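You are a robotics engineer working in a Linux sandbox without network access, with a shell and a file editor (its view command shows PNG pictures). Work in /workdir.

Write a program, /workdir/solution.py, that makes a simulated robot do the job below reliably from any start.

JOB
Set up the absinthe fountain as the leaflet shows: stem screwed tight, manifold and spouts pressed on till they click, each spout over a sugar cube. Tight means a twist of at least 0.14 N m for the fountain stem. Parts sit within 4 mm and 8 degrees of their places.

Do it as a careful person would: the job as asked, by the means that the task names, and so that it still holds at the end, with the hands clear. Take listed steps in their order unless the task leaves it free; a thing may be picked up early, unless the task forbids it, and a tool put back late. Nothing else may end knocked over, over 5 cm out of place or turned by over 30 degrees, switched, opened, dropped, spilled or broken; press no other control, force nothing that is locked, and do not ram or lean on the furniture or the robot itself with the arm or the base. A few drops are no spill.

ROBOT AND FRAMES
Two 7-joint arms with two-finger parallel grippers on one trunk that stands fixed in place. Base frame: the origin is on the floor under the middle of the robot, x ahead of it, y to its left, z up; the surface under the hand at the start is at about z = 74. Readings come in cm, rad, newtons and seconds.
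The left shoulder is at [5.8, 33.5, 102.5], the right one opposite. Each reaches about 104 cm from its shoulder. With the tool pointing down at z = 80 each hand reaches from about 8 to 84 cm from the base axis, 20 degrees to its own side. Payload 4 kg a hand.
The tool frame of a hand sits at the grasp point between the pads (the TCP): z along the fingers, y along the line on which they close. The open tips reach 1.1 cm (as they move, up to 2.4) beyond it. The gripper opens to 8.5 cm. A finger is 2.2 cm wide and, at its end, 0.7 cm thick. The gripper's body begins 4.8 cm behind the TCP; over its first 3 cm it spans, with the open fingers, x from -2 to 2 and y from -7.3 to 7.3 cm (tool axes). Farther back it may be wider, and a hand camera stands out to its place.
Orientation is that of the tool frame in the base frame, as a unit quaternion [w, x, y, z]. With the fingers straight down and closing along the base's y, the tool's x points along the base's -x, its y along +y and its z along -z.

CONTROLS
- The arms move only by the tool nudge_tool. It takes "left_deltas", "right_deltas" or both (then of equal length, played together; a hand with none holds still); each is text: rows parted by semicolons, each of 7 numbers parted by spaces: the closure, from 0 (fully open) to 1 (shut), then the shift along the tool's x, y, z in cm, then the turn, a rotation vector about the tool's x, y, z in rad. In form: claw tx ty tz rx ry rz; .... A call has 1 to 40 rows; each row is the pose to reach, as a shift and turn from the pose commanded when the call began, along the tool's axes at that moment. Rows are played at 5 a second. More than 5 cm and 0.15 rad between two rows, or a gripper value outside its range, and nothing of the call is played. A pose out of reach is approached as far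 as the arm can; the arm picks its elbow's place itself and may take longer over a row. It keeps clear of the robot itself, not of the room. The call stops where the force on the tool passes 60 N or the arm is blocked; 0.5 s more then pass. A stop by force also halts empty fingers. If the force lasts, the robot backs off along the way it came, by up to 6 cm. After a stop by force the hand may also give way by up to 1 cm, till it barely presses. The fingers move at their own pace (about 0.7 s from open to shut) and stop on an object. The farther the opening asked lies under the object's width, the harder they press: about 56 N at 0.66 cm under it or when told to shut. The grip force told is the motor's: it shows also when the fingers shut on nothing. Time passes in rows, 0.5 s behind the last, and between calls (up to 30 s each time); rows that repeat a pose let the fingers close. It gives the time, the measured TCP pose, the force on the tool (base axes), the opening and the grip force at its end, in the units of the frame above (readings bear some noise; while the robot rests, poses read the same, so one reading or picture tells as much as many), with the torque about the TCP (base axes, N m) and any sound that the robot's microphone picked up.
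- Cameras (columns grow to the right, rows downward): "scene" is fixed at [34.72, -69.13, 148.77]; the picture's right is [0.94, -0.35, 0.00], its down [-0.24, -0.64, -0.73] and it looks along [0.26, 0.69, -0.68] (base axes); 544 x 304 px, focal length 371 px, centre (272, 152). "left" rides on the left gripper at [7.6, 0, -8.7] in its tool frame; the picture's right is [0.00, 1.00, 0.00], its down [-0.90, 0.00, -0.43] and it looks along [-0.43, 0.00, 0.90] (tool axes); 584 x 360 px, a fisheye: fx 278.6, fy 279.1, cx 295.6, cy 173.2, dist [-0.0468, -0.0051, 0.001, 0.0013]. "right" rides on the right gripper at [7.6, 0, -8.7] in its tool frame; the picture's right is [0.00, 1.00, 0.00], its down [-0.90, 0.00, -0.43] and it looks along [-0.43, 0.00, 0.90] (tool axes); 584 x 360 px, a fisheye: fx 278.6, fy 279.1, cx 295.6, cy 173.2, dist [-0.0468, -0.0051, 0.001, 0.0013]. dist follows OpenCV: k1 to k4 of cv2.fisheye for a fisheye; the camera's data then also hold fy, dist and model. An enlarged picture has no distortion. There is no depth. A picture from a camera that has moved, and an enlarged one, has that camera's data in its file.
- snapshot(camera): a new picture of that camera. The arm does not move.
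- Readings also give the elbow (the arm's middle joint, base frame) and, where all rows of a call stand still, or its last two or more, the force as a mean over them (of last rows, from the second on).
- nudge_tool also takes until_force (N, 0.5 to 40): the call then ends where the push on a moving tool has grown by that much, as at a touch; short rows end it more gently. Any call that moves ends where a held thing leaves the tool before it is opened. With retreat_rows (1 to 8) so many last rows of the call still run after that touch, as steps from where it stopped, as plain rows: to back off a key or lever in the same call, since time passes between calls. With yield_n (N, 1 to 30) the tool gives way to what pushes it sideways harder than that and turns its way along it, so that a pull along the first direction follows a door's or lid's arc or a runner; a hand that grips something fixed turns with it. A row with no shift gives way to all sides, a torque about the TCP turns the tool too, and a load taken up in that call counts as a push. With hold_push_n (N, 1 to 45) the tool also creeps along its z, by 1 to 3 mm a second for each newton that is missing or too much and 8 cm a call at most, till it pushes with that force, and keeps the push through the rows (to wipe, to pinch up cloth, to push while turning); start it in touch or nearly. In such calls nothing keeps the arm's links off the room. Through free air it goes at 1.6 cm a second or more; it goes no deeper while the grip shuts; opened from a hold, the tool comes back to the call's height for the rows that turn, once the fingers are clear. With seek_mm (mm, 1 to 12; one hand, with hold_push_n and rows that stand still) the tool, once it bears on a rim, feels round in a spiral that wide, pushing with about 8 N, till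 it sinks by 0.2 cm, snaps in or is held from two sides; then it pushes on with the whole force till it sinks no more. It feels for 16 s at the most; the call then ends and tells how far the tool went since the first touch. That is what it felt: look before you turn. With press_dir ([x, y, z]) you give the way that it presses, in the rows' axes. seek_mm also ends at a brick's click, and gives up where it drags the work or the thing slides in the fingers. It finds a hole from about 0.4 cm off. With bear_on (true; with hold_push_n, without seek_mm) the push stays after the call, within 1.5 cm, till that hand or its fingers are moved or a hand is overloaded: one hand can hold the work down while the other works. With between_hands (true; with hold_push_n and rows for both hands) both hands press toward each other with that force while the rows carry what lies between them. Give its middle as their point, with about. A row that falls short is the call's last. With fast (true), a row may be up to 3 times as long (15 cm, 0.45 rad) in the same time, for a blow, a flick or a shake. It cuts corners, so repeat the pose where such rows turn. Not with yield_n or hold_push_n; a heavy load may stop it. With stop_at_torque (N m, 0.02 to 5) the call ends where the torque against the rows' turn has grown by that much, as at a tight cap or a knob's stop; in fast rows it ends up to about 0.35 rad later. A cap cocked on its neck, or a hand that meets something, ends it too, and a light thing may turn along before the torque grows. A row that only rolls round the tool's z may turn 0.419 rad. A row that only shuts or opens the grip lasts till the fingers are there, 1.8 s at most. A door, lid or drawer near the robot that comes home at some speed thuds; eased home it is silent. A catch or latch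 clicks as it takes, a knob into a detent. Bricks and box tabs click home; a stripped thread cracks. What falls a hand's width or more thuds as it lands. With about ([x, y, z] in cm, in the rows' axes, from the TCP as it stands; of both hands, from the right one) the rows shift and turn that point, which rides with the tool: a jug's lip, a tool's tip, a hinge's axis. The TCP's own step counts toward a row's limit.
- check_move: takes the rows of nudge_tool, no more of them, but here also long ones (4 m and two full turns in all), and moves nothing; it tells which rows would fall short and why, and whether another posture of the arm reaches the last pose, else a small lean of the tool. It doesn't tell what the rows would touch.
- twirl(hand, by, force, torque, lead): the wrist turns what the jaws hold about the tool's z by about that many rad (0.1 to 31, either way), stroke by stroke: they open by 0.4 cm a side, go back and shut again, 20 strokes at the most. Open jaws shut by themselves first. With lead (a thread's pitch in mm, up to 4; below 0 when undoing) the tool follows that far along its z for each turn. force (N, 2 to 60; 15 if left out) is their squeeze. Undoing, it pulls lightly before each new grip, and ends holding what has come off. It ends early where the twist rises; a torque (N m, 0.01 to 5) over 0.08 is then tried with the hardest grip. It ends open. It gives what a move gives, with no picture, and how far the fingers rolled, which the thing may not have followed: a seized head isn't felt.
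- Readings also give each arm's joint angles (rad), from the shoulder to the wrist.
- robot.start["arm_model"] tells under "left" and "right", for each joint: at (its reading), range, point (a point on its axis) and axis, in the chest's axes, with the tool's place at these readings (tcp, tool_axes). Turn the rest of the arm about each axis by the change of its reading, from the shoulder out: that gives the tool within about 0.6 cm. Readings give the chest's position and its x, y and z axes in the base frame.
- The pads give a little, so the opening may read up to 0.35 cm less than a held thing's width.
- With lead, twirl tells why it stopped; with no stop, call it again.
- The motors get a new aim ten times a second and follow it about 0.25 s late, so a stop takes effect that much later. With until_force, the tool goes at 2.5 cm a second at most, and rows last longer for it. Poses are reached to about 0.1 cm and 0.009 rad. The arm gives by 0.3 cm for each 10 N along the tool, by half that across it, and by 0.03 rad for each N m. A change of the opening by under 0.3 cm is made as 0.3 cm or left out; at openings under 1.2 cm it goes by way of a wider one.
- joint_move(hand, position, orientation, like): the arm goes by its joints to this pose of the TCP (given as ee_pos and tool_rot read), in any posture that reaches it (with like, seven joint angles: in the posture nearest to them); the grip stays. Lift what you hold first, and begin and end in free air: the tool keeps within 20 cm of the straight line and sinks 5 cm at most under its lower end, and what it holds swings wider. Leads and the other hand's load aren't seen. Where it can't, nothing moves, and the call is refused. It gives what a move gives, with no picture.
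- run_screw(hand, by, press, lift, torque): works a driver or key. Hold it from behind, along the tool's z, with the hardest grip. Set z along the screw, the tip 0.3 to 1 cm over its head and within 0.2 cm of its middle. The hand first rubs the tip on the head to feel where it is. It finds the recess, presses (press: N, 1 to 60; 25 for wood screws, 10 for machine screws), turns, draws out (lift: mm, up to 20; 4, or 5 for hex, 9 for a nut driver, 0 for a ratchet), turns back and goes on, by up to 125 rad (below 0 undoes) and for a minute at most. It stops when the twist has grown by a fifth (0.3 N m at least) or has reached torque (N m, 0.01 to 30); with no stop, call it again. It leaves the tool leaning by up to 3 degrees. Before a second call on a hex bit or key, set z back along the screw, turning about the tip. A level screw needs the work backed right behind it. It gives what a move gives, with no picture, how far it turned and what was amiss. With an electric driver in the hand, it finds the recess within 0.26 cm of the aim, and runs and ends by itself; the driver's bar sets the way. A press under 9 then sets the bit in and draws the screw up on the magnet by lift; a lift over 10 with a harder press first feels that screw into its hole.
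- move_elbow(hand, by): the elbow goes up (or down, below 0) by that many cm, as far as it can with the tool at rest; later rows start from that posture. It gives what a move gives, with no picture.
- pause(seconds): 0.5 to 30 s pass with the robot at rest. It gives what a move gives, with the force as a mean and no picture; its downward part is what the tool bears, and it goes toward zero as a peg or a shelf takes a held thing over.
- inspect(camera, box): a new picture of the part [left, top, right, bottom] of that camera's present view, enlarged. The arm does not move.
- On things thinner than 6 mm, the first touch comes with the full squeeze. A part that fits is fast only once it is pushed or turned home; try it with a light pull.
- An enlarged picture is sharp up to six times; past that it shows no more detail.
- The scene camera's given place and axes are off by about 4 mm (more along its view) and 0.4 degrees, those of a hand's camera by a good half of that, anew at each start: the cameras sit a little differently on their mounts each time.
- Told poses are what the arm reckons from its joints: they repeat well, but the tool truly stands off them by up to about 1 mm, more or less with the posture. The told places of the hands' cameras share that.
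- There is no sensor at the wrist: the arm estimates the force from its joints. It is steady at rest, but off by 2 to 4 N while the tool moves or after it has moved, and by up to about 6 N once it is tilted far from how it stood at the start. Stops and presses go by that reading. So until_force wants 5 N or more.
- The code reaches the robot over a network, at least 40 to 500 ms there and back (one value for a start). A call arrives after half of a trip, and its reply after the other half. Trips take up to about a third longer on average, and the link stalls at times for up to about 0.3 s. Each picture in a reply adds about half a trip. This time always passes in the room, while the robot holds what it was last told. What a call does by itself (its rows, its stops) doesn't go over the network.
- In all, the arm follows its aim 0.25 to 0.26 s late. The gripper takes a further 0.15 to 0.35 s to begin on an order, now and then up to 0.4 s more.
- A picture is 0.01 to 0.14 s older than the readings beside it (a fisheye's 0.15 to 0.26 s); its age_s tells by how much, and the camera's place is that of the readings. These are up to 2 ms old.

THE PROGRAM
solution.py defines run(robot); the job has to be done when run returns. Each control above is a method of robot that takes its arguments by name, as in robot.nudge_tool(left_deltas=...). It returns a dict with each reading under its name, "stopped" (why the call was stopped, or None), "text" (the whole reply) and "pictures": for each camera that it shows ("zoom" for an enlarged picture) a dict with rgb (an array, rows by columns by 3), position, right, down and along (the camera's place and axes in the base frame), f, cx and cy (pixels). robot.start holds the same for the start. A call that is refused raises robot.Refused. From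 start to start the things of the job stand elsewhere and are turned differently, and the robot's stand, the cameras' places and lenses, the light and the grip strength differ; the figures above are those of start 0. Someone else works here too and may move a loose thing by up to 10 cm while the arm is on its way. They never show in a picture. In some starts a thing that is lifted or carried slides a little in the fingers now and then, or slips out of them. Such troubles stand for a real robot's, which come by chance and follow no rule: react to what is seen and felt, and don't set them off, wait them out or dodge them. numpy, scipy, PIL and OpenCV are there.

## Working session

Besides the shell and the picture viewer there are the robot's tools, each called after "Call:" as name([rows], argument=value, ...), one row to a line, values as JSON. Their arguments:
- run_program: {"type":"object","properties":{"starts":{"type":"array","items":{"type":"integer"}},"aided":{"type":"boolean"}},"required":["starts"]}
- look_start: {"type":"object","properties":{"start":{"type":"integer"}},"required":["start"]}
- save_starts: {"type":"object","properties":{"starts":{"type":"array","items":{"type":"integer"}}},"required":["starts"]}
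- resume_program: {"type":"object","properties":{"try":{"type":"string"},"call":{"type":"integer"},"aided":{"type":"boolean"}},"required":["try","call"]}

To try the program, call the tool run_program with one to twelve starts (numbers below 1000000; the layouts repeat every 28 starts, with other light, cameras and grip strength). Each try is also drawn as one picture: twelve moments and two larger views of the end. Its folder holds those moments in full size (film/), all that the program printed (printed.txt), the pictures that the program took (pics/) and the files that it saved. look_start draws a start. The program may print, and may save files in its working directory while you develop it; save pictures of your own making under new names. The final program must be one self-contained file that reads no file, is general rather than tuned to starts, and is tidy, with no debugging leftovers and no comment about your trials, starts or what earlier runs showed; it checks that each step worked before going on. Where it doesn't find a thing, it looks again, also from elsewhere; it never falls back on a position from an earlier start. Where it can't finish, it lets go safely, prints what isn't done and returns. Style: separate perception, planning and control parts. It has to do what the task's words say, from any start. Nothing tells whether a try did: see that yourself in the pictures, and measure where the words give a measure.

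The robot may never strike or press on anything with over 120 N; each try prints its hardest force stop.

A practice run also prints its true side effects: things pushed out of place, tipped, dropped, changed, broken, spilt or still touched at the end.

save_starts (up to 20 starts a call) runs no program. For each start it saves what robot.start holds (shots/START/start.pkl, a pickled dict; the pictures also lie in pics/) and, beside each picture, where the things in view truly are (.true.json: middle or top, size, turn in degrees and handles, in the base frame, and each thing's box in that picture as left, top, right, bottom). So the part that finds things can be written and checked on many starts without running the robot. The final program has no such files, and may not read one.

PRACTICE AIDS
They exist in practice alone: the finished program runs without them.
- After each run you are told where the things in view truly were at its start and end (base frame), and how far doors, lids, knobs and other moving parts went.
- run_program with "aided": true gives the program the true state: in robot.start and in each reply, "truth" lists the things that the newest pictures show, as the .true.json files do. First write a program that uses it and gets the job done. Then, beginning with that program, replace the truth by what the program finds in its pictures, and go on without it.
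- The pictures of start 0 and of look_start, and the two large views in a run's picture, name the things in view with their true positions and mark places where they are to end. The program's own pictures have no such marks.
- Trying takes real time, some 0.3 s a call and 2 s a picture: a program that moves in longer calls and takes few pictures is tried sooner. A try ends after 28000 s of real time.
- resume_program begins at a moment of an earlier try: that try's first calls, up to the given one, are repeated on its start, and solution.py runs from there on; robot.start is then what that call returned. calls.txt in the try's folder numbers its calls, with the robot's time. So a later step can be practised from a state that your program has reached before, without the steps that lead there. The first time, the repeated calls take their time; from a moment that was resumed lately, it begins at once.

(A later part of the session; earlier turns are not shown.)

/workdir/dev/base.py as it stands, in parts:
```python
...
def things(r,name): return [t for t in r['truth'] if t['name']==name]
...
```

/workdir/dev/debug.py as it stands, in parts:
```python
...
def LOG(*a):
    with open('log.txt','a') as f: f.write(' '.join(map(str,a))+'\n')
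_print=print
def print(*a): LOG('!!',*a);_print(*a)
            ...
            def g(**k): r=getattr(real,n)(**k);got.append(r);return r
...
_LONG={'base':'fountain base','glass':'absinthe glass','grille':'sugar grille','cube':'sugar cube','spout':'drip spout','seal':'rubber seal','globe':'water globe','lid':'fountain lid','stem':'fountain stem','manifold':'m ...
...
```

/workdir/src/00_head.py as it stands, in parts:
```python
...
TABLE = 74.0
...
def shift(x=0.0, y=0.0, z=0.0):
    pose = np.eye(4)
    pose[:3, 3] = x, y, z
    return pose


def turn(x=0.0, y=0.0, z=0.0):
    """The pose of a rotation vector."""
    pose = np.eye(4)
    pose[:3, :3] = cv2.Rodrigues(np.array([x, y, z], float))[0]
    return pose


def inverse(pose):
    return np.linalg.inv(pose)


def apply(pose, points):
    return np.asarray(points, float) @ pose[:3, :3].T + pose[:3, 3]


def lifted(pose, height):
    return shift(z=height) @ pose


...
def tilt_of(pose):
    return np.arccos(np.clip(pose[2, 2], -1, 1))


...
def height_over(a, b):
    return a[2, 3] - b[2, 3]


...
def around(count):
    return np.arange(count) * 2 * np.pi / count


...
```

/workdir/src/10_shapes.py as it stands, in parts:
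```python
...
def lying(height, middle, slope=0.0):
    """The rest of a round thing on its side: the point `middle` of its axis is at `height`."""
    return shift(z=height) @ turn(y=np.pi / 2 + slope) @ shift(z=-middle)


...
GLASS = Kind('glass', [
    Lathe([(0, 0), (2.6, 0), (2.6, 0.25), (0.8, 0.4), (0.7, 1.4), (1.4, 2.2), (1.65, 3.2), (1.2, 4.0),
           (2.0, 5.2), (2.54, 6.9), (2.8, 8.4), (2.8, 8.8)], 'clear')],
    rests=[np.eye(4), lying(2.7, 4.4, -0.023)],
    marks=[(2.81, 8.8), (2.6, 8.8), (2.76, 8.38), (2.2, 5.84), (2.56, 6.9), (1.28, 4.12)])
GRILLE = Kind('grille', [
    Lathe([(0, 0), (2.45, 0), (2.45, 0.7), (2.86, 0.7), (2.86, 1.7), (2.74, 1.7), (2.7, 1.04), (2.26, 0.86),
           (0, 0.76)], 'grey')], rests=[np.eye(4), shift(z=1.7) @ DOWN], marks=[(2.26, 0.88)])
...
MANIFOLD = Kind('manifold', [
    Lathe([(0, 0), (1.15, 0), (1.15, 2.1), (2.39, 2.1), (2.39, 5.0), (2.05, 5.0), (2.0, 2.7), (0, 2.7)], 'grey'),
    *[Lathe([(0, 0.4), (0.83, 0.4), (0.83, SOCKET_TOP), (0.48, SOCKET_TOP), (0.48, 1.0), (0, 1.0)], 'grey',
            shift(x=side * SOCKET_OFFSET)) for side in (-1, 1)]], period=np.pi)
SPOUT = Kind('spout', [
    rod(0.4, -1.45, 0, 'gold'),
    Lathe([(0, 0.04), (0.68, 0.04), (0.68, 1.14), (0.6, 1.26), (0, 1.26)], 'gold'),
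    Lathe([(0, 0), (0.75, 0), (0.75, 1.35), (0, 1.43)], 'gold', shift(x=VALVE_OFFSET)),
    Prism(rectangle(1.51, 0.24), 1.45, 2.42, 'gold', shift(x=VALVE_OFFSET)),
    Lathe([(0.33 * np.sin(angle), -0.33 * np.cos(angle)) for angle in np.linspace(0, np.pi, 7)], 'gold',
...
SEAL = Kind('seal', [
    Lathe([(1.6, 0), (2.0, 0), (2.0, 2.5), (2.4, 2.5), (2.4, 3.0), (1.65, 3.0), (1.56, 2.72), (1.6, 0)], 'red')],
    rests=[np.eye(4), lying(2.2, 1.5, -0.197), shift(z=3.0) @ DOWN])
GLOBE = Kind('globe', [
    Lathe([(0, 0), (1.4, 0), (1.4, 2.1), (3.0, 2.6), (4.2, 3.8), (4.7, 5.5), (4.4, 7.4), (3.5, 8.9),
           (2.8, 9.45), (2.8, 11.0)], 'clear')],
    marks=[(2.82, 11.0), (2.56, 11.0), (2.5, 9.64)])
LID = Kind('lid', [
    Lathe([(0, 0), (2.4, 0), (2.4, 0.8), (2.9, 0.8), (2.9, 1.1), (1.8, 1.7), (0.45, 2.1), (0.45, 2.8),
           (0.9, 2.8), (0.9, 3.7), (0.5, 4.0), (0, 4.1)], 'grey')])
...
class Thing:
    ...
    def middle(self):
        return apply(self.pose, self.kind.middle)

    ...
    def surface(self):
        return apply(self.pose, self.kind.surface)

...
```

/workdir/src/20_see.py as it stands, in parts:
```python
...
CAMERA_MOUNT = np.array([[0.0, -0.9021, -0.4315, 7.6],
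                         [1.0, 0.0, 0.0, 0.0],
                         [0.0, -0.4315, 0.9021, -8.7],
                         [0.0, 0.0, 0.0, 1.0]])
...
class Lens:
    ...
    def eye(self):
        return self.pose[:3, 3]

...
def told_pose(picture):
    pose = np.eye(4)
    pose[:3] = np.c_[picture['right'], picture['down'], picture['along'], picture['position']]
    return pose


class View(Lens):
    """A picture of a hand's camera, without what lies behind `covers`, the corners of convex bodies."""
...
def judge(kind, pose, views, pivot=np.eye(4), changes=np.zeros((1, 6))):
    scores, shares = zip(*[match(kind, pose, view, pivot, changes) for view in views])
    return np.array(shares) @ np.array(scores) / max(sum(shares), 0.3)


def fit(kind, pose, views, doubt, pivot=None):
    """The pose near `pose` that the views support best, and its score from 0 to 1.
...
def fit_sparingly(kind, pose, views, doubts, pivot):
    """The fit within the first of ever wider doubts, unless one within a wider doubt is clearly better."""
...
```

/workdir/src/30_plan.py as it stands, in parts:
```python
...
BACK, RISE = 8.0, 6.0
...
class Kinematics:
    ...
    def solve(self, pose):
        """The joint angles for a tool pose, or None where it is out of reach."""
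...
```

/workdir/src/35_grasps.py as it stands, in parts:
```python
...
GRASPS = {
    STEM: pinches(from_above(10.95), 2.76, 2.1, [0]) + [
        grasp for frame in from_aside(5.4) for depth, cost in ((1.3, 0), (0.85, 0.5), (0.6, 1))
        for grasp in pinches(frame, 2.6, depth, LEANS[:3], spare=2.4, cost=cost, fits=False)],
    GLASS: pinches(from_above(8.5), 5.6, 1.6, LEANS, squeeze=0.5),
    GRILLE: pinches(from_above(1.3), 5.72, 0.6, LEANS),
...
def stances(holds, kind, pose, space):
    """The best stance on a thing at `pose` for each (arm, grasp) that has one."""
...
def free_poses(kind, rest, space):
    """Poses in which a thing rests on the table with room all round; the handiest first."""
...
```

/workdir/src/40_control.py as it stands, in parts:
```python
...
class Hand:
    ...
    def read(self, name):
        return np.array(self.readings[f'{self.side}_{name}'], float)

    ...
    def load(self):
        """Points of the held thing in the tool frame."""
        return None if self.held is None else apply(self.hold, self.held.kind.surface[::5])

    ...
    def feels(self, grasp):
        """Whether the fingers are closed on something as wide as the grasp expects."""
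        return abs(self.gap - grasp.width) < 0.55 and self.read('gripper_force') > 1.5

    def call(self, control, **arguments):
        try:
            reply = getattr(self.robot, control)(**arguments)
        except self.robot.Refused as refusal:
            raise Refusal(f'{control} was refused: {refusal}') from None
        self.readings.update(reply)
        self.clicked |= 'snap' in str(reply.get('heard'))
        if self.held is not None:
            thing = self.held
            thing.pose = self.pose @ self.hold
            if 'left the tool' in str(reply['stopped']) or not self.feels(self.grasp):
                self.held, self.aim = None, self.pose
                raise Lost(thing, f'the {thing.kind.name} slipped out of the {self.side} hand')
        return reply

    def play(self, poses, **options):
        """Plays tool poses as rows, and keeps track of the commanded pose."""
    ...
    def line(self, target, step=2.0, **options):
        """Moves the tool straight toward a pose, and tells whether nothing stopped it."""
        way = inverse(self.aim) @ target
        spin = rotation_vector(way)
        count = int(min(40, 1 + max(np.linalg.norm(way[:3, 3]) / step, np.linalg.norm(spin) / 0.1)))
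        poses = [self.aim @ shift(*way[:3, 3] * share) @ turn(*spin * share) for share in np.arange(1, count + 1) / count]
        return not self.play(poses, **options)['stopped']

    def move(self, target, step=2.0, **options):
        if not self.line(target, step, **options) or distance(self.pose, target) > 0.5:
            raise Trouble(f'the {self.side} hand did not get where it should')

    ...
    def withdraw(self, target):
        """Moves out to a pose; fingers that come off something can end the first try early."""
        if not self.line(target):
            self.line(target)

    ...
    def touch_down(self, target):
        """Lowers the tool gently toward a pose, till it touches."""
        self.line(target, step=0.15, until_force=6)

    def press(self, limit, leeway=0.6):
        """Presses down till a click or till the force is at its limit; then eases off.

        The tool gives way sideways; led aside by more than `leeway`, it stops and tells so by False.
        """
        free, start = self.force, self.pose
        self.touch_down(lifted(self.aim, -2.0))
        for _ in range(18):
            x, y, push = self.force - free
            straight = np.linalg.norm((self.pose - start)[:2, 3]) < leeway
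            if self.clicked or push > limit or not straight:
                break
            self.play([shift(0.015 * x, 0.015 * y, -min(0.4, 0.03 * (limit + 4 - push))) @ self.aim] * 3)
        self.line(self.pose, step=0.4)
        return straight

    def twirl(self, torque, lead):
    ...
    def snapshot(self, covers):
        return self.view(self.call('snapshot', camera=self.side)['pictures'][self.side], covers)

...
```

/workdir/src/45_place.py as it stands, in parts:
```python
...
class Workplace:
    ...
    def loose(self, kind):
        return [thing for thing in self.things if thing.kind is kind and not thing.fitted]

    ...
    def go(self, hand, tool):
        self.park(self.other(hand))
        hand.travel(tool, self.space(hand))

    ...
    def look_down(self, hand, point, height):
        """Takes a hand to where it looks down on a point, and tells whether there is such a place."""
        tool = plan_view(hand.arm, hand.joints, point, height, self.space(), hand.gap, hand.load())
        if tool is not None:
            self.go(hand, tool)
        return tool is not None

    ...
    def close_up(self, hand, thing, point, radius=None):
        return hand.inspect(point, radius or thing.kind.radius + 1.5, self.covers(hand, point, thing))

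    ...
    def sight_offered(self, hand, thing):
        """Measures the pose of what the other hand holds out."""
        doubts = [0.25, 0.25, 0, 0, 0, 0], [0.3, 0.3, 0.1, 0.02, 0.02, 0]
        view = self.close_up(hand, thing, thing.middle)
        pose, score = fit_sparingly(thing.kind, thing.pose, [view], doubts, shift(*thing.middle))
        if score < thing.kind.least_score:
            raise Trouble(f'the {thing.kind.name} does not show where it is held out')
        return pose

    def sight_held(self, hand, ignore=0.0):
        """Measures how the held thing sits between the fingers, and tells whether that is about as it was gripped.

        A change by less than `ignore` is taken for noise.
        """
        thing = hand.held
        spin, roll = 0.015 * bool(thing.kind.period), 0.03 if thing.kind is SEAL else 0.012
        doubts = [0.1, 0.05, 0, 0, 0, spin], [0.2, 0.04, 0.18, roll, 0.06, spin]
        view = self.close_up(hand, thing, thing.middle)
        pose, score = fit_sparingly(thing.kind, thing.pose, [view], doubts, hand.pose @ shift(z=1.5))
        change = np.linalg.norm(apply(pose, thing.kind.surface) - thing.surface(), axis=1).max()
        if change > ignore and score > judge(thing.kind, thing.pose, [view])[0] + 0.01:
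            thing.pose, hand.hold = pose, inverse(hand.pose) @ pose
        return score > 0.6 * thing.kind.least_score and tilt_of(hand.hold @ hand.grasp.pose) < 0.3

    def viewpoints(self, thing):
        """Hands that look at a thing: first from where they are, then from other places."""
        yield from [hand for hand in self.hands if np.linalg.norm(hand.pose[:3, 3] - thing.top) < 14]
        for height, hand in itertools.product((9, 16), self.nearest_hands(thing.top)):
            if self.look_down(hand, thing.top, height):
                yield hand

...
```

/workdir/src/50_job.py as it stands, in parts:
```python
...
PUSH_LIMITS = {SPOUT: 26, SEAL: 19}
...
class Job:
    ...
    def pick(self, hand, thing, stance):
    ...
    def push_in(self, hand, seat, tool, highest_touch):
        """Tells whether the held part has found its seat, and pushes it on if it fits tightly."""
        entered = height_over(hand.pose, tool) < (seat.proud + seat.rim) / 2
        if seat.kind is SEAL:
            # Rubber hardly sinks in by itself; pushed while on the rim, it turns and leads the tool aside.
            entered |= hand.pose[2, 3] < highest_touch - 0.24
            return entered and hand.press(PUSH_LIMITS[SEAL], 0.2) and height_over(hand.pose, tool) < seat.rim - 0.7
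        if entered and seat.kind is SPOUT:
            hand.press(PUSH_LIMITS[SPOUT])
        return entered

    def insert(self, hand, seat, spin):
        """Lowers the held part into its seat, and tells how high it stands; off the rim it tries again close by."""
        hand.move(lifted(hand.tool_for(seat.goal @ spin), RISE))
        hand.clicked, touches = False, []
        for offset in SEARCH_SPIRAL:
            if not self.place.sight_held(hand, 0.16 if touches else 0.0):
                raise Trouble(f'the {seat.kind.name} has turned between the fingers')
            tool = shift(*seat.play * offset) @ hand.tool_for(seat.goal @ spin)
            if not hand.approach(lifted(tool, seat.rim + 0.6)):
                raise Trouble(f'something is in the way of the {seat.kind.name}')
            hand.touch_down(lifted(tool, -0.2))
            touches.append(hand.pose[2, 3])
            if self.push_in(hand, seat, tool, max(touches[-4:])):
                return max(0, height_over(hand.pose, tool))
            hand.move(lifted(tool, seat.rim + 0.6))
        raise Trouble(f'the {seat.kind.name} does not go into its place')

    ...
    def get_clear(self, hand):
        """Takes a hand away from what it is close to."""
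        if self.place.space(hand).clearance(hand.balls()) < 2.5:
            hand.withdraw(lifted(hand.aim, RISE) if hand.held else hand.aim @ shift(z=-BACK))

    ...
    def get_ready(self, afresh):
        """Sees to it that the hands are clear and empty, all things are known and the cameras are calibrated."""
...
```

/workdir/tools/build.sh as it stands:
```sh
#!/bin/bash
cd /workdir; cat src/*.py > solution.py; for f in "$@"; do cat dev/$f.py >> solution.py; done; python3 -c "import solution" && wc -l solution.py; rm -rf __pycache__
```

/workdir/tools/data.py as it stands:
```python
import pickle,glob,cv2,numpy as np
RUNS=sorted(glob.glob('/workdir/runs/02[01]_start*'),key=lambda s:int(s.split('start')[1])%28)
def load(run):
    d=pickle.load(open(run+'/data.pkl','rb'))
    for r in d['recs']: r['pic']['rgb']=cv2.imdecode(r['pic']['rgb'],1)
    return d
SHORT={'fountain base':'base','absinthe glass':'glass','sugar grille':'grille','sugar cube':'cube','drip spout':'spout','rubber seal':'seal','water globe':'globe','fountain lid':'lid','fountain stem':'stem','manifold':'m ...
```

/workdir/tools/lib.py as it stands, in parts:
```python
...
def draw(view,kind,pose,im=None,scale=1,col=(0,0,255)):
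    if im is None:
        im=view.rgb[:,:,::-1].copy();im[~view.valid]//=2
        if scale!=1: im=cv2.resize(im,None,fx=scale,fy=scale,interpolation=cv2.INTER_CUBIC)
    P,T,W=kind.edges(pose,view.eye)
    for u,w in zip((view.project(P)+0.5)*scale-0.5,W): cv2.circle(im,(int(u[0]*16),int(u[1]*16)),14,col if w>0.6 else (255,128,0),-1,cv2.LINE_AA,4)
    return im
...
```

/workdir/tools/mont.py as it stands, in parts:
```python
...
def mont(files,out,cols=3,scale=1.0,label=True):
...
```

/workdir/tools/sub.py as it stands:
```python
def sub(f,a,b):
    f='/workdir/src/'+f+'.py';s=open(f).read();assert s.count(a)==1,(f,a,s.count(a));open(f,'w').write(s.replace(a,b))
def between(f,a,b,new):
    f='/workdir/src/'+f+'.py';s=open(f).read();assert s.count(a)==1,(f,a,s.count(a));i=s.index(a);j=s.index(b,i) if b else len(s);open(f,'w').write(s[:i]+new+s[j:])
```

```bash
cd /workdir && cat > /tmp/ed.py <<'EOF'
exec(open('/workdir/tools/sub.py').read())
sub('40_control',"""            if 'left the tool' in str(reply['stopped']) or not self.feels(self.grasp):""","""            if not self.feels(self.grasp):""")
between('45_place','''    def sight_held(self''','''    def viewpoints''','''    def sight_held(self, hand, wary=False):
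        """Measures how the held thing sits between the fingers, and tells whether that is about as it was gripped.

        If `wary`, as in front of other parts, it takes a clear change to overrule the last measurement.
        """
        thing = hand.held
        spin, roll = 0.015 * bool(thing.kind.period), 0.03 if thing.kind is SEAL else 0.012
        doubts = [0.1, 0.05, 0, 0, 0, spin], [0.2, 0.04, 0.18, roll, 0.06, spin]
        view = self.close_up(hand, thing, thing.middle)
        pose, score = fit_sparingly(thing.kind, thing.pose, [view], doubts, hand.pose @ shift(z=1.5))
        change = np.linalg.norm(apply(pose, thing.kind.surface) - thing.surface(), axis=1).max()
        gain = score - judge(thing.kind, thing.pose, [view])[0]
        if (change > 0.16 and gain > 0.12) if wary else gain > 0.01:
            thing.pose, hand.hold = pose, inverse(hand.pose) @ pose
        return score > 0.6 * thing.kind.least_score and tilt_of(hand.hold @ hand.grasp.pose) < 0.3

''')
sub('45_place','''        pose, score = fit_sparingly(thing.kind, thing.pose, [view], doubts, shift(*thing.middle))
''','''        pose, score = fit_sparingly(thing.kind, thing.pose, [view], doubts, thing.pose @ shift(*thing.kind.middle))
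''')
between('50_job','''        if seat.kind is SEAL:
            # Rubber''','''        if entered and seat.kind is SPOUT''','''        if seat.kind is SEAL and (entered or hand.pose[2, 3] < highest_touch - 0.24):
            # Rubber hardly sinks in by itself; pushed while on the rim, it turns and leads the tool aside.
            hand.press(PUSH_LIMITS[SEAL], 0.2)
            deep = hand.pose[2, 3] < max(highest_touch, tool[2, 3] + seat.rim) - 0.7
            return deep and self.place.sight_held(hand, wary=True) and tilt_of(hand.held.pose) < 0.12
''')
sub('50_job','self.place.sight_held(hand, 0.16 if touches else 0.0)','self.place.sight_held(hand, wary=bool(touches))')
sub('50_job','''            hand.touch_down(lifted(tool, -0.2))
''','''            hand.touch_down(lifted(tool, -0.2))
            if height_over(hand.pose, tool) > seat.rim + 0.3:
                hand.touch_down(lifted(tool, -0.2))
''')
sub('50_job','''            hand.move(lifted(tool, seat.rim + 0.6))
''','''            hand.withdraw(lifted(tool, seat.rim + 0.6))
''')
sub('40_control','''
        The tool gives way sideways; led aside by more than `leeway`, it stops and tells so by False.
''','''
        The tool gives way sideways, and stops when it is led aside by more than `leeway`.
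''')
sub('40_control','''            straight = np.linalg.norm((self.pose - start)[:2, 3]) < leeway
            if self.clicked or push > limit or not straight:
''','''            if self.clicked or push > limit or np.linalg.norm((self.pose - start)[:2, 3]) > leeway:
''')
sub('40_control','''        self.line(self.pose, step=0.4)
        return straight
''','''        self.line(self.pose, step=0.4)
''')
EOF
python3 /tmp/ed.py
cat > dev/drop.py <<'EOF'

def _drops(self):
    self.get_ready(False);place=self.place;rng=np.random.default_rng(int(place.things[1].middle[0]*100))
    for kind in (GRILLE,LID,MANIFOLD,SEAL,GLOBE,GLASS):
        for thing in place.loose(kind):
            for k in range(4):
                try:
                    space=place.space(without=thing)
                    st=min(stances(itertools.product(self.by_arm,[g for g in GRASPS[kind] if g.fits]),kind,thing.pose,space).values(),key=lambda s:s.cost)
                    hand=self.by_arm[st.arm];self.pick(hand,thing,st)
                    spot=free_poses(kind,np.eye(4),place.space())[0];h=rng.uniform(3,8) if kind in(GLASS,GLOBE) else rng.uniform(6,18)
                    a=rng.uniform(0,6.3);way=np.array([np.cos(a),np.sin(a),0])*rng.uniform(0.3,1.5)
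                    tool=shift(*spot[:2,3]-thing.pose[:2,3]-4*way[:2],h-RISE)@hand.aim
                    if hand.arm.solve(tool) is None: tool=lifted(hand.aim,h-RISE)
                    place.go(hand,tool);hand.held=None;hand.claw=0
                    hand.play([shift(*way*j)@tool for j in range(1,7)])
                    hand.line(lifted(hand.aim,14));hand.call('pause',seconds=3);hand.snapshot(np.zeros((0,4)))
                    ts=[t for t in _TRUTH[0] if t['name']==_LONG[kind.name]];t=min(ts,key=lambda t:np.linalg.norm(thing.middle[:2]-t['centre'][:2]))
                    _print(f"{kind.name} h{h:.0f} v{5*np.linalg.norm(way):.0f} -> tilt {t['tilt']} z {t['foot_top_z']} off {np.linalg.norm(thing.middle[:2]-t['centre'][:2]):.0f}")
                    thing.pose=shift(*t['centre'][:2],TABLE)@turn(z=np.radians(t['yaw']))
                    place.look_down(hand,thing.middle,14);place.close_up(hand,thing,thing.middle,7)
                    if t['tilt']>5: LOG('TOPPLED',t);break
                except (Trouble,ValueError) as e:
                    _print(kind.name,e);[self.get_clear(h) for h in self.hands];break
Job.run=_drops
EOF
tools/build.sh debug drop; grep -h -i "g=4\.[0-9]*/" runs/01[6-9]*/log.txt | grep -v "g=4.7" | cut -c1-120 | head -5
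```

```text
1945 solution.py
564.1 r grip p=39.99 -35.01 104.95 F=-1.7 2.2 0.2 T=-0.34 -0.18 0.03 g=4.56/0.1 
568.9 r goto p=79.27 -26.27 88.59 F=0.4 1.1 0.1 T=-0.29 0.07 -0.11 g=4.56/0.1 
570.4 r move p=79.27 -26.43 78.74 F=0.0 -0.1 2.4 T=-0.02 -0.03 -0.10 g=4.56/0.0 
571.9 r move p=79.22 -26.31 76.49 F=0.0 0.8 2.1 T=-0.10 -0.11 0.16 g=4.56/1.1 
#6 574.8 r nudge  p=39.99 -8.85 78.72 F=1.4 0.2 0.8 g=4.56/0.5 
```

Call:
run_program(starts=[57,62], aided=true)

```text
start 57: the program ran to its end; ended at 451 s after 201 calls; force stops 0; side effects: none; picture: runs/034_start57/film.png
truly, at the start (base frame, cm): fountain base middle [54.4, 7.0, 75.5], turned -76.0 degrees; absinthe glass middle [68.9, 43.5, 78.4], turned -64.0 degrees; sugar grille middle [55.7, 35.8, 74.8], turned 144.0 degrees; sugar cube middle [70.8, -9.7, 76.8], turned -106.0 degrees; absinthe glass middle [37.0, 18.7, 78.4], turned -70.0 degrees; sugar grille middle [45.5, 33.2, 74.8], turned 100.0 degrees; sugar cube middle [70.2, -13.4, 76.8], turned -92.0 degrees; drip spout middle [38.1, -36.7, 74.7], turned -89.0 degrees; drip spout middle [79.6, -25.5, 74.7], turned -63.0 degrees; rubber seal middle [40.0, -8.8, 75.5], turned 74.0 degrees; water globe middle [62.1, -43.1, 79.5], turned 165.0 degrees; fountain lid middle [56.0, -24.5, 76.0], turned 48.0 degrees; fountain stem middle [70.6, 16.4, 75.6], turned -92.0 degrees; manifold middle [45.5, -23.3, 76.5], turned -95.0 degrees; spout block middle [69.3, -11.4, 75.0], turned -99.0 degrees
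truly, at the end (base frame, cm): 
grille h18 v7 -> tilt 50 z [72.6, 79.9] off 3
grille the grille slipped out of the left hand
lid h8 v4 -> tilt 0 z [74.0, 78.1] off 4
lid h16 v6 -> tilt 128 z [71.4, 80.0] off 3
manifold h16 v6 -> tilt 69 z [72.4, 80.3] off 17
seal min() iterable argument is empty
globe min() iterable argument is empty
glass min() iterable argument is empty
glass the right fingers did not close on the glass

start 62: the program ran to its end; ended at 626 s after 293 calls; force stops 0; side effects: none; picture: runs/034_start62/film.png
truly, at the start (base frame, cm): fountain base middle [48.9, 14.3, 75.5], turned 2.0 degrees; absinthe glass middle [65.4, 26.4, 78.4], turned -155.0 degrees; sugar grille middle [50.7, 44.5, 74.8], turned -39.0 degrees; sugar cube middle [74.2, -2.4, 76.8], turned -91.0 degrees; absinthe glass middle [50.8, 57.9, 78.4], turned 119.0 degrees; sugar grille middle [73.4, 45.2, 74.8], turned -26.0 degrees; sugar cube middle [74.6, -6.1, 76.8], turned -77.0 degrees; drip spout middle [76.1, 28.8, 74.7], turned -115.0 degrees; drip spout middle [72.5, 10.2, 74.7], turned -19.0 degrees; rubber seal middle [38.4, -12.1, 75.5], turned -142.0 degrees; water globe middle [60.7, -13.4, 79.5], turned -97.0 degrees; fountain lid middle [73.4, -34.1, 76.0], turned -109.0 degrees; fountain stem middle [57.1, 2.4, 75.6], turned -166.0 degrees; manifold middle [56.8, -26.2, 76.5], turned -98.0 degrees
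truly, at the end (base frame, cm): 
grille h16 v3 -> tilt 0 z [74.0, 75.7] off 4
grille h6 v3 -> tilt 0 z [74.0, 75.7] off 1
grille h16 v5 -> tilt 0 z [74.0, 75.7] off 13
grille h7 v3 -> tilt 0 z [74.0, 75.7] off 1
grille h10 v3 -> tilt 0 z [74.0, 75.7] off 10
grille h7 v3 -> tilt 0 z [74.0, 75.7] off 7
grille h9 v3 -> tilt 0 z [74.0, 75.7] off 2
grille min() iterable argument is empty
lid min() iterable argument is empty
manifold min() iterable argument is empty
seal min() iterable argument is empty
globe min() iterable argument is empty
glass min() iterable argument is empty
glass min() iterable argument is empty
```

```bash
cd /workdir && grep -n "TOPPLED" runs/034_start57/log.txt | cut -c1-330; tail -22 runs/034_start62/log.txt | cut -c1-170
```

```text
59:TOPPLED {'name': 'sugar grille', 'centre': [39.7, -4.8, 76.3], 'size': [5.7, 5.7, 1.7], 'yaw': 151.0, 'tilt': 50, 'foot_top_z': [72.6, 79.9]}
100:TOPPLED {'name': 'fountain lid', 'centre': [37.4, 8.1, 75.7], 'size': [5.8, 5.8, 4.1], 'yaw': -36.0, 'tilt': 128, 'foot_top_z': [71.4, 80.0]}
115:TOPPLED {'name': 'manifold', 'centre': [58.8, -25.8, 76.3], 'size': [8.5, 4.8, 5.0], 'yaw': 111.0, 'tilt': 69, 'foot_top_z': [72.4, 80.3]}
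#271 583.9 l joint  p=50.68 57.90 110.91 F=0.3 0.7 -1.4 g=5.6/27.8 
#272 586.8 l joint  p=59.46 20.73 109.61 F=-0.5 1.3 -0.8 g=5.6/27.4 
#273 589.8 l joint  p=39.60 -14.71 108.05 F=0.8 0.4 -0.4 g=5.6/27.9 
#274 592.3 l joint  p=39.53 -14.65 86.05 F=0.4 1.5 0.3 g=5.6/28.4 
#275 594.1 l nudge  p=34.34 -16.69 86.17 F=-0.1 0.5 0.9 g=8.52/0.1 
#276 596.4 l nudge  p=34.30 -16.65 100.08 F=-1.3 -0.6 0.2 g=8.52/0.1 
#277 599.9 l pause seconds=3 p=34.29 -16.65 100.06 F=-1.4 -0.5 0.3 g=8.52/0.1 
#279 601.4 l nudge  p=34.30 -16.65 100.06 F=-1.6 -0.5 0.1 g=7.64/0.1 
#280 606.4 l joint  p=65.61 26.56 90.89 F=-0.4 -1.0 0.9 g=7.64/0.1 
#281    pick/sight glass s=0.70 (was 0.35) moved -0.15 -0.17 0.00 0.0deg c=65.40 26.36 78.40 tilt=0.0 yaw=180.0
#282 607.7 l nudge  p=65.35 26.32 87.65 F=-0.2 0.3 1.5 g=7.64/0.0 
#283 610.3 l nudge until_force=9 p=65.41 26.32 82.84 F=0.2 0.6 1.4 g=7.64/0.1 
#284    pick/sight_between_fingers glass s=0.63 (was 0.58) moved -0.03 -0.02 0.00 0.0deg c=65.37 26.34 78.40 tilt=0.0 yaw=180.0
#285 612.9 l nudge  p=65.41 26.32 82.90 F=0.5 0.4 1.3 g=5.6/27.9 
#286    pick/sight_between_fingers glass s=0.63 (was 0.53) moved 0.03 -0.04 0.00 0.0deg c=65.40 26.30 78.40 tilt=0.0 yaw=180.0
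#287 614.9 l nudge  p=65.40 26.35 88.95 F=0.5 0.6 -0.7 g=5.6/27.7 
#288 617.0 l joint  p=63.05 5.25 96.04 F=-0.3 -0.2 -0.8 g=5.6/27.9 
#289 618.9 l joint  p=52.53 -14.63 86.97 F=-0.2 2.0 -1.4 g=5.6/28.1 
#290 620.7 l nudge  p=57.67 -16.66 87.00 F=-0.2 1.2 0.4 g=8.52/0.1 
#291 622.5 l nudge  p=57.56 -16.55 89.58 F=-0.9 1.3 -1.0 g=8.52/0.1 left hand out of reach, approached as far as the arm can: row 2 (row 2: joint 4 at its end (1 is at th
#292 626.0 l pause seconds=3 p=57.56 -16.55 89.57 F=-0.9 1.6 -0.8 g=8.52/0.0 
== real 531 calls 293
```

View /workdir/runs/034_start57/film.png

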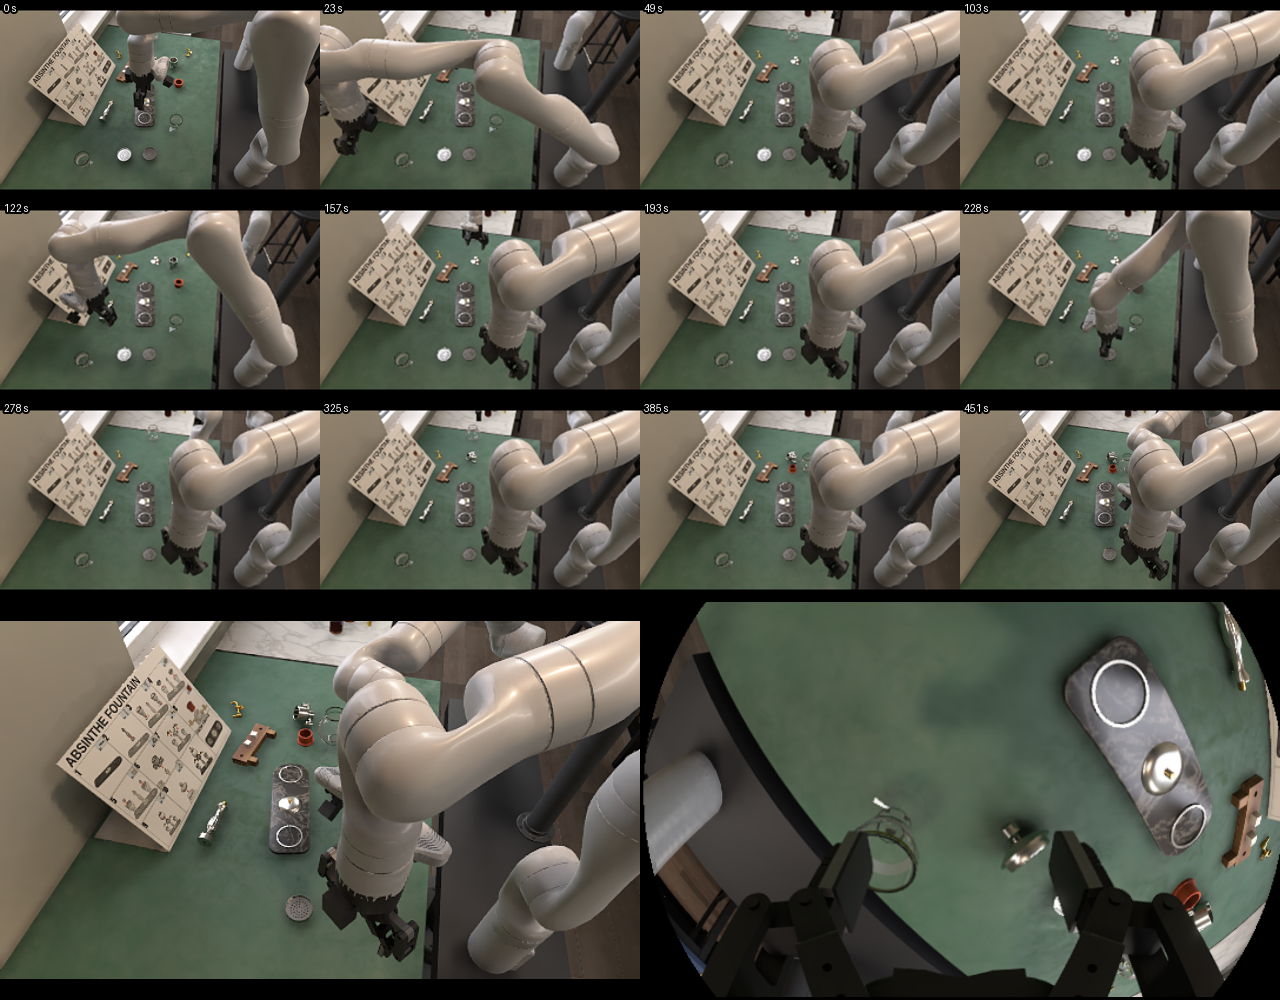

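```bash
cd /workdir && for r in 034_start62 034_start57; do n=$(grep -n "min() iterable\|TRUE" runs/$r/log.txt | grep TRUE | tail -1 | cut -d: -f1); sed -n "$((n)),$((n+12))p" runs/$r/log.txt | cut -c1-200; echo; done
```

```text
#190    pick/sight_between_fingers grille s=0.64 (was 0.48) moved -0.01 0.10 0.00 0.0deg c=47.76 -10.95 74.85 tilt=0.0 yaw=-154.0 | TRUE d=-0.04 0.05 -0.05 tilt=1 yaw=-19.0 z=[74.0, 75.8]
#191 419.7 r nudge  p=47.81 -11.00 82.71 F=0.7 -0.9 0.1 g=5.53/46.6 
#192 420.9 r joint  p=48.41 -13.15 88.22 F=0.7 -1.1 -2.1 g=5.53/47.4 
#193 422.7 r nudge  p=47.94 -5.48 88.11 F=-0.5 -2.5 0.9 g=8.52/0.0 heard: thud
#194 424.9 r nudge  p=47.98 -5.51 102.20 F=-0.2 -0.3 -0.9 g=8.52/0.0 
#195 428.5 r pause seconds=3 p=47.95 -5.51 102.16 F=-0.2 -0.3 -0.2 g=8.52/0.1 
#197 430.3 r nudge  p=47.95 -5.51 102.16 F=-0.2 -0.3 -0.2 g=3.8/0.0 
#198 432.7 r joint  p=73.70 -34.00 86.81 F=0.6 -0.5 1.0 g=3.8/0.0 
#199    pick/sight lid s=0.85 (was 0.39) moved -0.32 -0.21 0.00 0.0deg c=73.37 -34.16 76.05 tilt=0.0 yaw=180.0
#200 434.0 r nudge  p=73.40 -34.19 83.71 F=-0.2 -2.4 1.5 g=3.8/0.0 
#201 436.6 r nudge until_force=9 p=73.33 -34.16 78.83 F=0.6 -0.7 3.5 g=3.8/0.0 
#202    pick/sight_between_fingers lid s=0.78 (was 0.44) moved -0.02 0.16 0.00 0.0deg c=73.35 -34.00 76.05 tilt=0.0 yaw=180.0
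#203 438.5 r nudge  p=73.34 -34.15 78.91 F=0.7 -0.6 3.7 g=1.79/38.0 

#151    pick/sight_between_fingers seal s=0.76 (was 0.44) moved 0.14 -0.01 0.00 0.0deg c=40.32 -8.87 75.50 tilt=0.0 yaw=180.0 | TRUE d=0.22 -0.07 0.00 tilt=0 yaw=71.0 z=[74.0, 77.0]
#152 340.6 r nudge  p=40.22 -10.65 84.66 F=0.0 0.0 -0.4 g=1.08/24.0 
#153 342.1 r joint  p=45.21 -12.50 90.53 F=-0.6 0.8 0.2 g=1.08/24.1 
#154 344.0 r nudge  p=49.21 -14.51 90.51 F=-1.0 -0.8 -0.7 g=8.53/0.1 
#155 346.2 r nudge  p=49.16 -14.46 104.52 F=-0.1 0.6 -1.2 g=8.53/0.1 heard: thud
#156 349.8 r pause seconds=3 p=49.17 -14.46 104.47 F=-0.3 0.5 -1.0 g=8.53/0.1 
#158 351.3 r nudge  p=49.17 -14.46 104.47 F=0.0 0.5 -0.9 g=7.64/0.0 
#159 353.6 r joint  p=62.42 -42.88 93.65 F=-0.2 0.9 -0.8 g=7.64/0.0 
#160    pick/sight globe s=0.67 (was 0.30) moved -0.10 -0.31 0.00 0.0deg c=62.29 -43.13 79.50 tilt=0.0 yaw=165.0
#161 355.0 r nudge  p=62.32 -43.14 90.49 F=-0.5 0.4 -0.8 g=7.64/0.0 
#162 357.6 r nudge until_force=9 p=62.32 -43.16 85.71 F=0.1 0.4 0.5 g=7.64/0.1 
#163    pick/sight_between_fingers globe s=0.62 (was 0.59) moved 0.01 -0.02 0.00 0.0deg c=62.30 -43.15 79.50 tilt=0.0 yaw=165.0
#164 359.9 r nudge  p=62.32 -43.16 85.73 F=0.0 0.7 0.0 g=5.59/26.9 
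```

View /workdir/runs/034_start62/film.png

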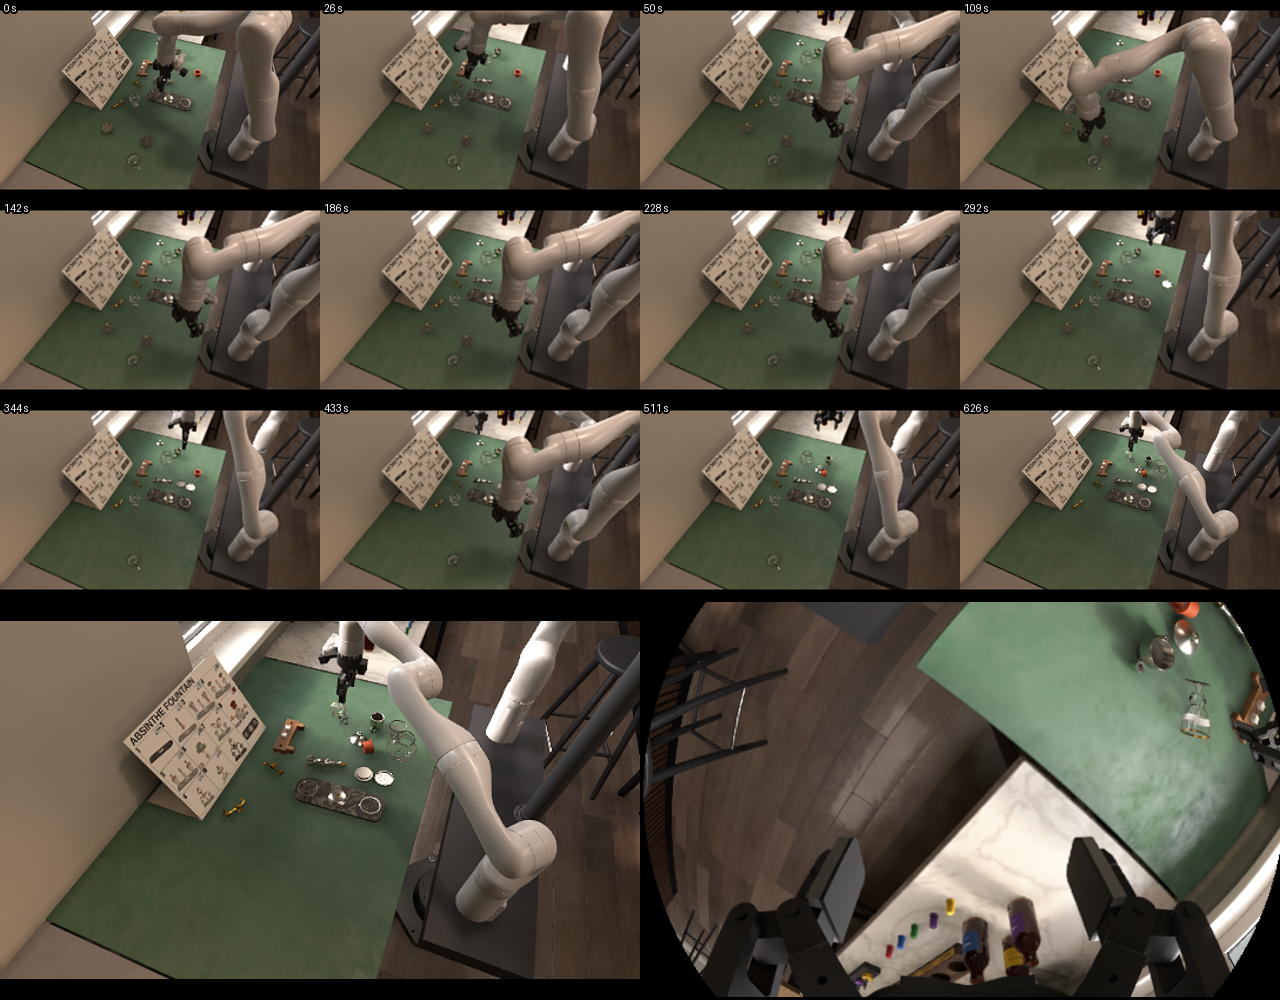

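```bash
cd /workdir; ls runs/034_start57/pics | tail -24 | grep png | tr '\n' ' '; ls runs/034_start62/pics | tail -40 | grep png | tr '\n' ' '; grep -n "pause" runs/034_start62/log.txt | tail -6 | cut -c1-60;  grep -n "pause" runs/034_start57/log.txt | cut -c1-60; cat tools/mont.py
```

```text
178_zoom.png 185_right.png 188_zoom.png 191_zoom.png 193_zoom.png 201_right.png 206_zoom.png 209_zoom.png 211_zoom.png 220_left.png 227_zoom.png 230_zoom.png 247_zoom.png 250_zoom.png 252_zoom.png 259_right.png 265_zoom.png 268_zoom.png 270_zoom.png 278_left.png 282_zoom.png 285_zoom.png 287_zoom.png 296_right.png 301_zoom.png 304_zoom.png 306_zoom.png 315_left.png 319_zoom.png 322_zoom.png 324_zoom.png 331_left.png 171:#210 451.8 r pause seconds=3 p=46.97 -7.63 102.52 F=0.0 
185:#225 473.5 r pause seconds=3 p=48.66 -19.61 100.36 F=0.1
201:#242 511.4 l pause seconds=3 p=48.75 -9.55 108.21 F=-0.7
217:#259 553.7 r pause seconds=3 p=35.62 -14.80 107.41 F=-0.
234:#277 599.9 l pause seconds=3 p=34.29 -16.65 100.06 F=-1.
248:#292 626.0 l pause seconds=3 p=57.56 -16.55 89.57 F=-0.9
57:#81 219.9 l pause seconds=3 p=39.51 6.94 108.51 F=0.2 0.4
84:#108 274.6 r pause seconds=3 p=38.91 9.40 100.43 F=-0.3 -
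98:#124 298.9 r pause seconds=3 p=42.25 8.80 108.70 F=-0.2 -
113:#140 325.0 r pause seconds=3 p=52.78 -18.06 109.00 F=-0.
128:#156 349.8 r pause seconds=3 p=49.17 -14.46 104.47 F=-0.
142:#171 373.0 r pause seconds=3 p=47.77 -14.28 106.19 F=-0.
158:#188 418.0 l pause seconds=3 p=34.73 -19.45 102.34 F=-0.
import sys,cv2,numpy as np
def mont(files,out,cols=3,scale=1.0,label=True):
    ims=[]
    for f in files:
        im=cv2.imread(f) if isinstance(f,str) else f
        if scale!=1: im=cv2.resize(im,None,fx=scale,fy=scale,interpolation=cv2.INTER_CUBIC if scale>1 else cv2.INTER_AREA)
        if label and isinstance(f,str): cv2.putText(im,'/'.join(f.split('/')[-3:]),(3,12),0,0.4,(0,255,255),1)
        ims.append(im)
    h=max(i.shape[0] for i in ims);w=max(i.shape[1] for i in ims)
    rows=(len(ims)+cols-1)//cols
    M=np.zeros((rows*h,cols*w,3),np.uint8)
    for k,i in enumerate(ims):
        r,c=divmod(k,cols);M[r*h:r*h+i.shape[0],c*w:c*w+i.shape[1]]=i
    cv2.imwrite(out,M)
if __name__=='__main__':
    mont(sys.argv[4:],sys.argv[1],int(sys.argv[2]),float(sys.argv[3]))
```

```bash
cd /workdir && ls runs/034_start57/pics | grep png | tail -26 | tr '\n' ' '; python3 - <<'EOF'
import sys;sys.path[:0]=['tools']
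from mont import mont
import glob,cv2
f=sorted(glob.glob('runs/034_start57/pics/*.png'))
import re
# zooms following a snapshot
z=[b for a,b in zip(f,f[1:]) if 'zoom' in b and 'zoom' not in a and int(b.split('/')[-1][:3])-int(a.split('/')[-1][:3])<=4 and int(b.split('/')[-1][:3])>80]
s=[a for a in f if 'zoom' not in a][-3:]
print(z,s)
ims=[cv2.resize(cv2.imread(x),(360,360)) for x in z[:4]]
ims+=[cv2.imread(x)[:,112:472] for x in s[1:]+['runs/034_start62/pics/296_right.png','runs/034_start62/pics/315_left.png']]
mont(ims,'tmp/m.png',4)
EOF
```

```text
132_right.png 135_zoom.png 138_zoom.png 141_zoom.png 143_zoom.png 150_right.png 152_zoom.png 155_zoom.png 159_zoom.png 161_zoom.png 168_right.png 170_zoom.png 173_zoom.png 176_zoom.png 178_zoom.png 185_right.png 188_zoom.png 191_zoom.png 193_zoom.png 201_right.png 206_zoom.png 209_zoom.png 211_zoom.png 220_left.png 227_zoom.png 230_zoom.png ['runs/034_start57/pics/104_zoom.png', 'runs/034_start57/pics/135_zoom.png', 'runs/034_start57/pics/152_zoom.png', 'runs/034_start57/pics/170_zoom.png', 'runs/034_start57/pics/188_zoom.png'] ['runs/034_start57/pics/185_right.png', 'runs/034_start57/pics/201_right.png', 'runs/034_start57/pics/220_left.png']
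```

View /workdir/tmp/m.png

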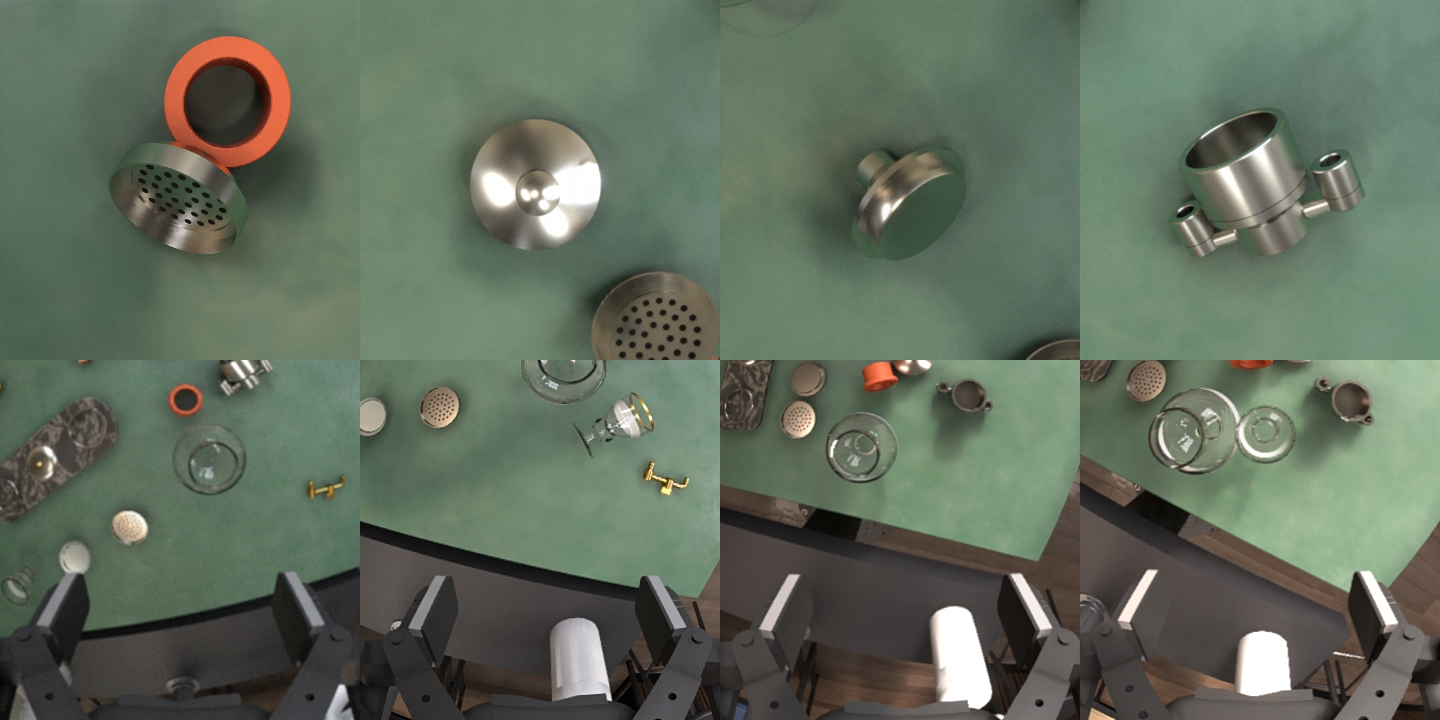

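```bash
cd /workdir && grep -h "g=[34]\.[0-9]*/" runs/01[7-9]*/log.txt | grep -v "g=4.7\|g=3.[78]./0" | cut -c1-110 | tail -8; cat > tmp/mf.py <<'EOF'
exec(open('/workdir/tools/lib.py').read())
import json
from PIL import Image
def pv(f):
    p=json.load(open(f+'.json'));p['rgb']=np.array(Image.open(f+'.png').convert('RGB'))
    tool=told_pose(p)@inverse(CAMERA_MOUNT);return View(p,tool,np.eye(4),[])
v=pv('runs/034_start57/pics/170_zoom');best=[]
for yaw in around(12):
    P=shift(58.8,-25.8,76.35)@turn(z=yaw)@turn(y=1.2)@turn(z=np.pi/2)@shift(z=-2.5)
    best.append(fit(MANIFOLD,P,[v],[.3,.3,0,0,0,.2]))
P=max(best,key=lambda e:e[1])[0]
for k in range(2): P,s=fit(MANIFOLD,P,[v],[.2,.2,.2,.1,.1,.2],P@shift(z=2.5))
print(s,P[2],np.degrees(tilt_of(P)),np.degrees(np.arctan2(P[2,0],P[2,1])),apply(P,MANIFOLD.surface)[:,2].min(),apply(P,[0,0,2.5]))
v2=pv('runs/034_start57/pics/152_zoom');best=[]
for yaw in around(12):
    best.append(fit(LID,shift(37.4,8.1,74)@turn(z=yaw)@lying(1.71,2.05,0.656),[v2],[.3,.3,0,0,0,.2]))
Q,s=max(best,key=lambda e:e[1]);print(sorted(round(e[1],2) for e in best))
mont([draw(v,MANIFOLD,P),draw(v2,LID,Q)],'tmp/m.png',2)
EOF
python3 tmp/mf.py
```

```text
#49 647.6 r joint  p=56.02 -24.47 89.79 F=0.0 0.4 1.2 g=4.29/0.2 
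#50 649.3 r nudge  p=56.06 -24.49 80.78 F=0.4 0.2 1.4 g=4.29/0.0 
#51 650.8 r nudge  p=55.99 -24.51 78.76 F=-0.4 0.2 1.5 g=4.29/0.0 
#59 668.2 r nudge  p=54.35 6.91 105.62 F=-0.4 0.3 1.0 g=4.1/0.0 
#60 669.8 r nudge  p=54.34 6.86 109.84 F=-0.2 1.8 0.3 g=4.1/0.0 right hand out of reach, approached as far as 
#63 676.3 r joint  p=45.04 -22.01 96.05 F=1.0 1.1 1.6 g=4.1/0.0 
#69 693.2 r nudge  p=45.06 -22.03 96.03 F=1.2 -0.2 -0.1 g=4.99/0.1 
#70 694.3 r joint  p=45.06 -22.03 96.03 F=1.2 0.0 0.0 g=4.99/0.1 
0.6201150075710247 [-0.19  0.92  0.33 75.39] 70.55249660560995 -11.336205352524884 73.9424443046924 [ 58.99 -25.62  76.22]
[0.28, 0.28, 0.29, 0.3, 0.34, 0.34, 0.35, 0.36, 0.38, 0.54, 0.66, 0.66]
```

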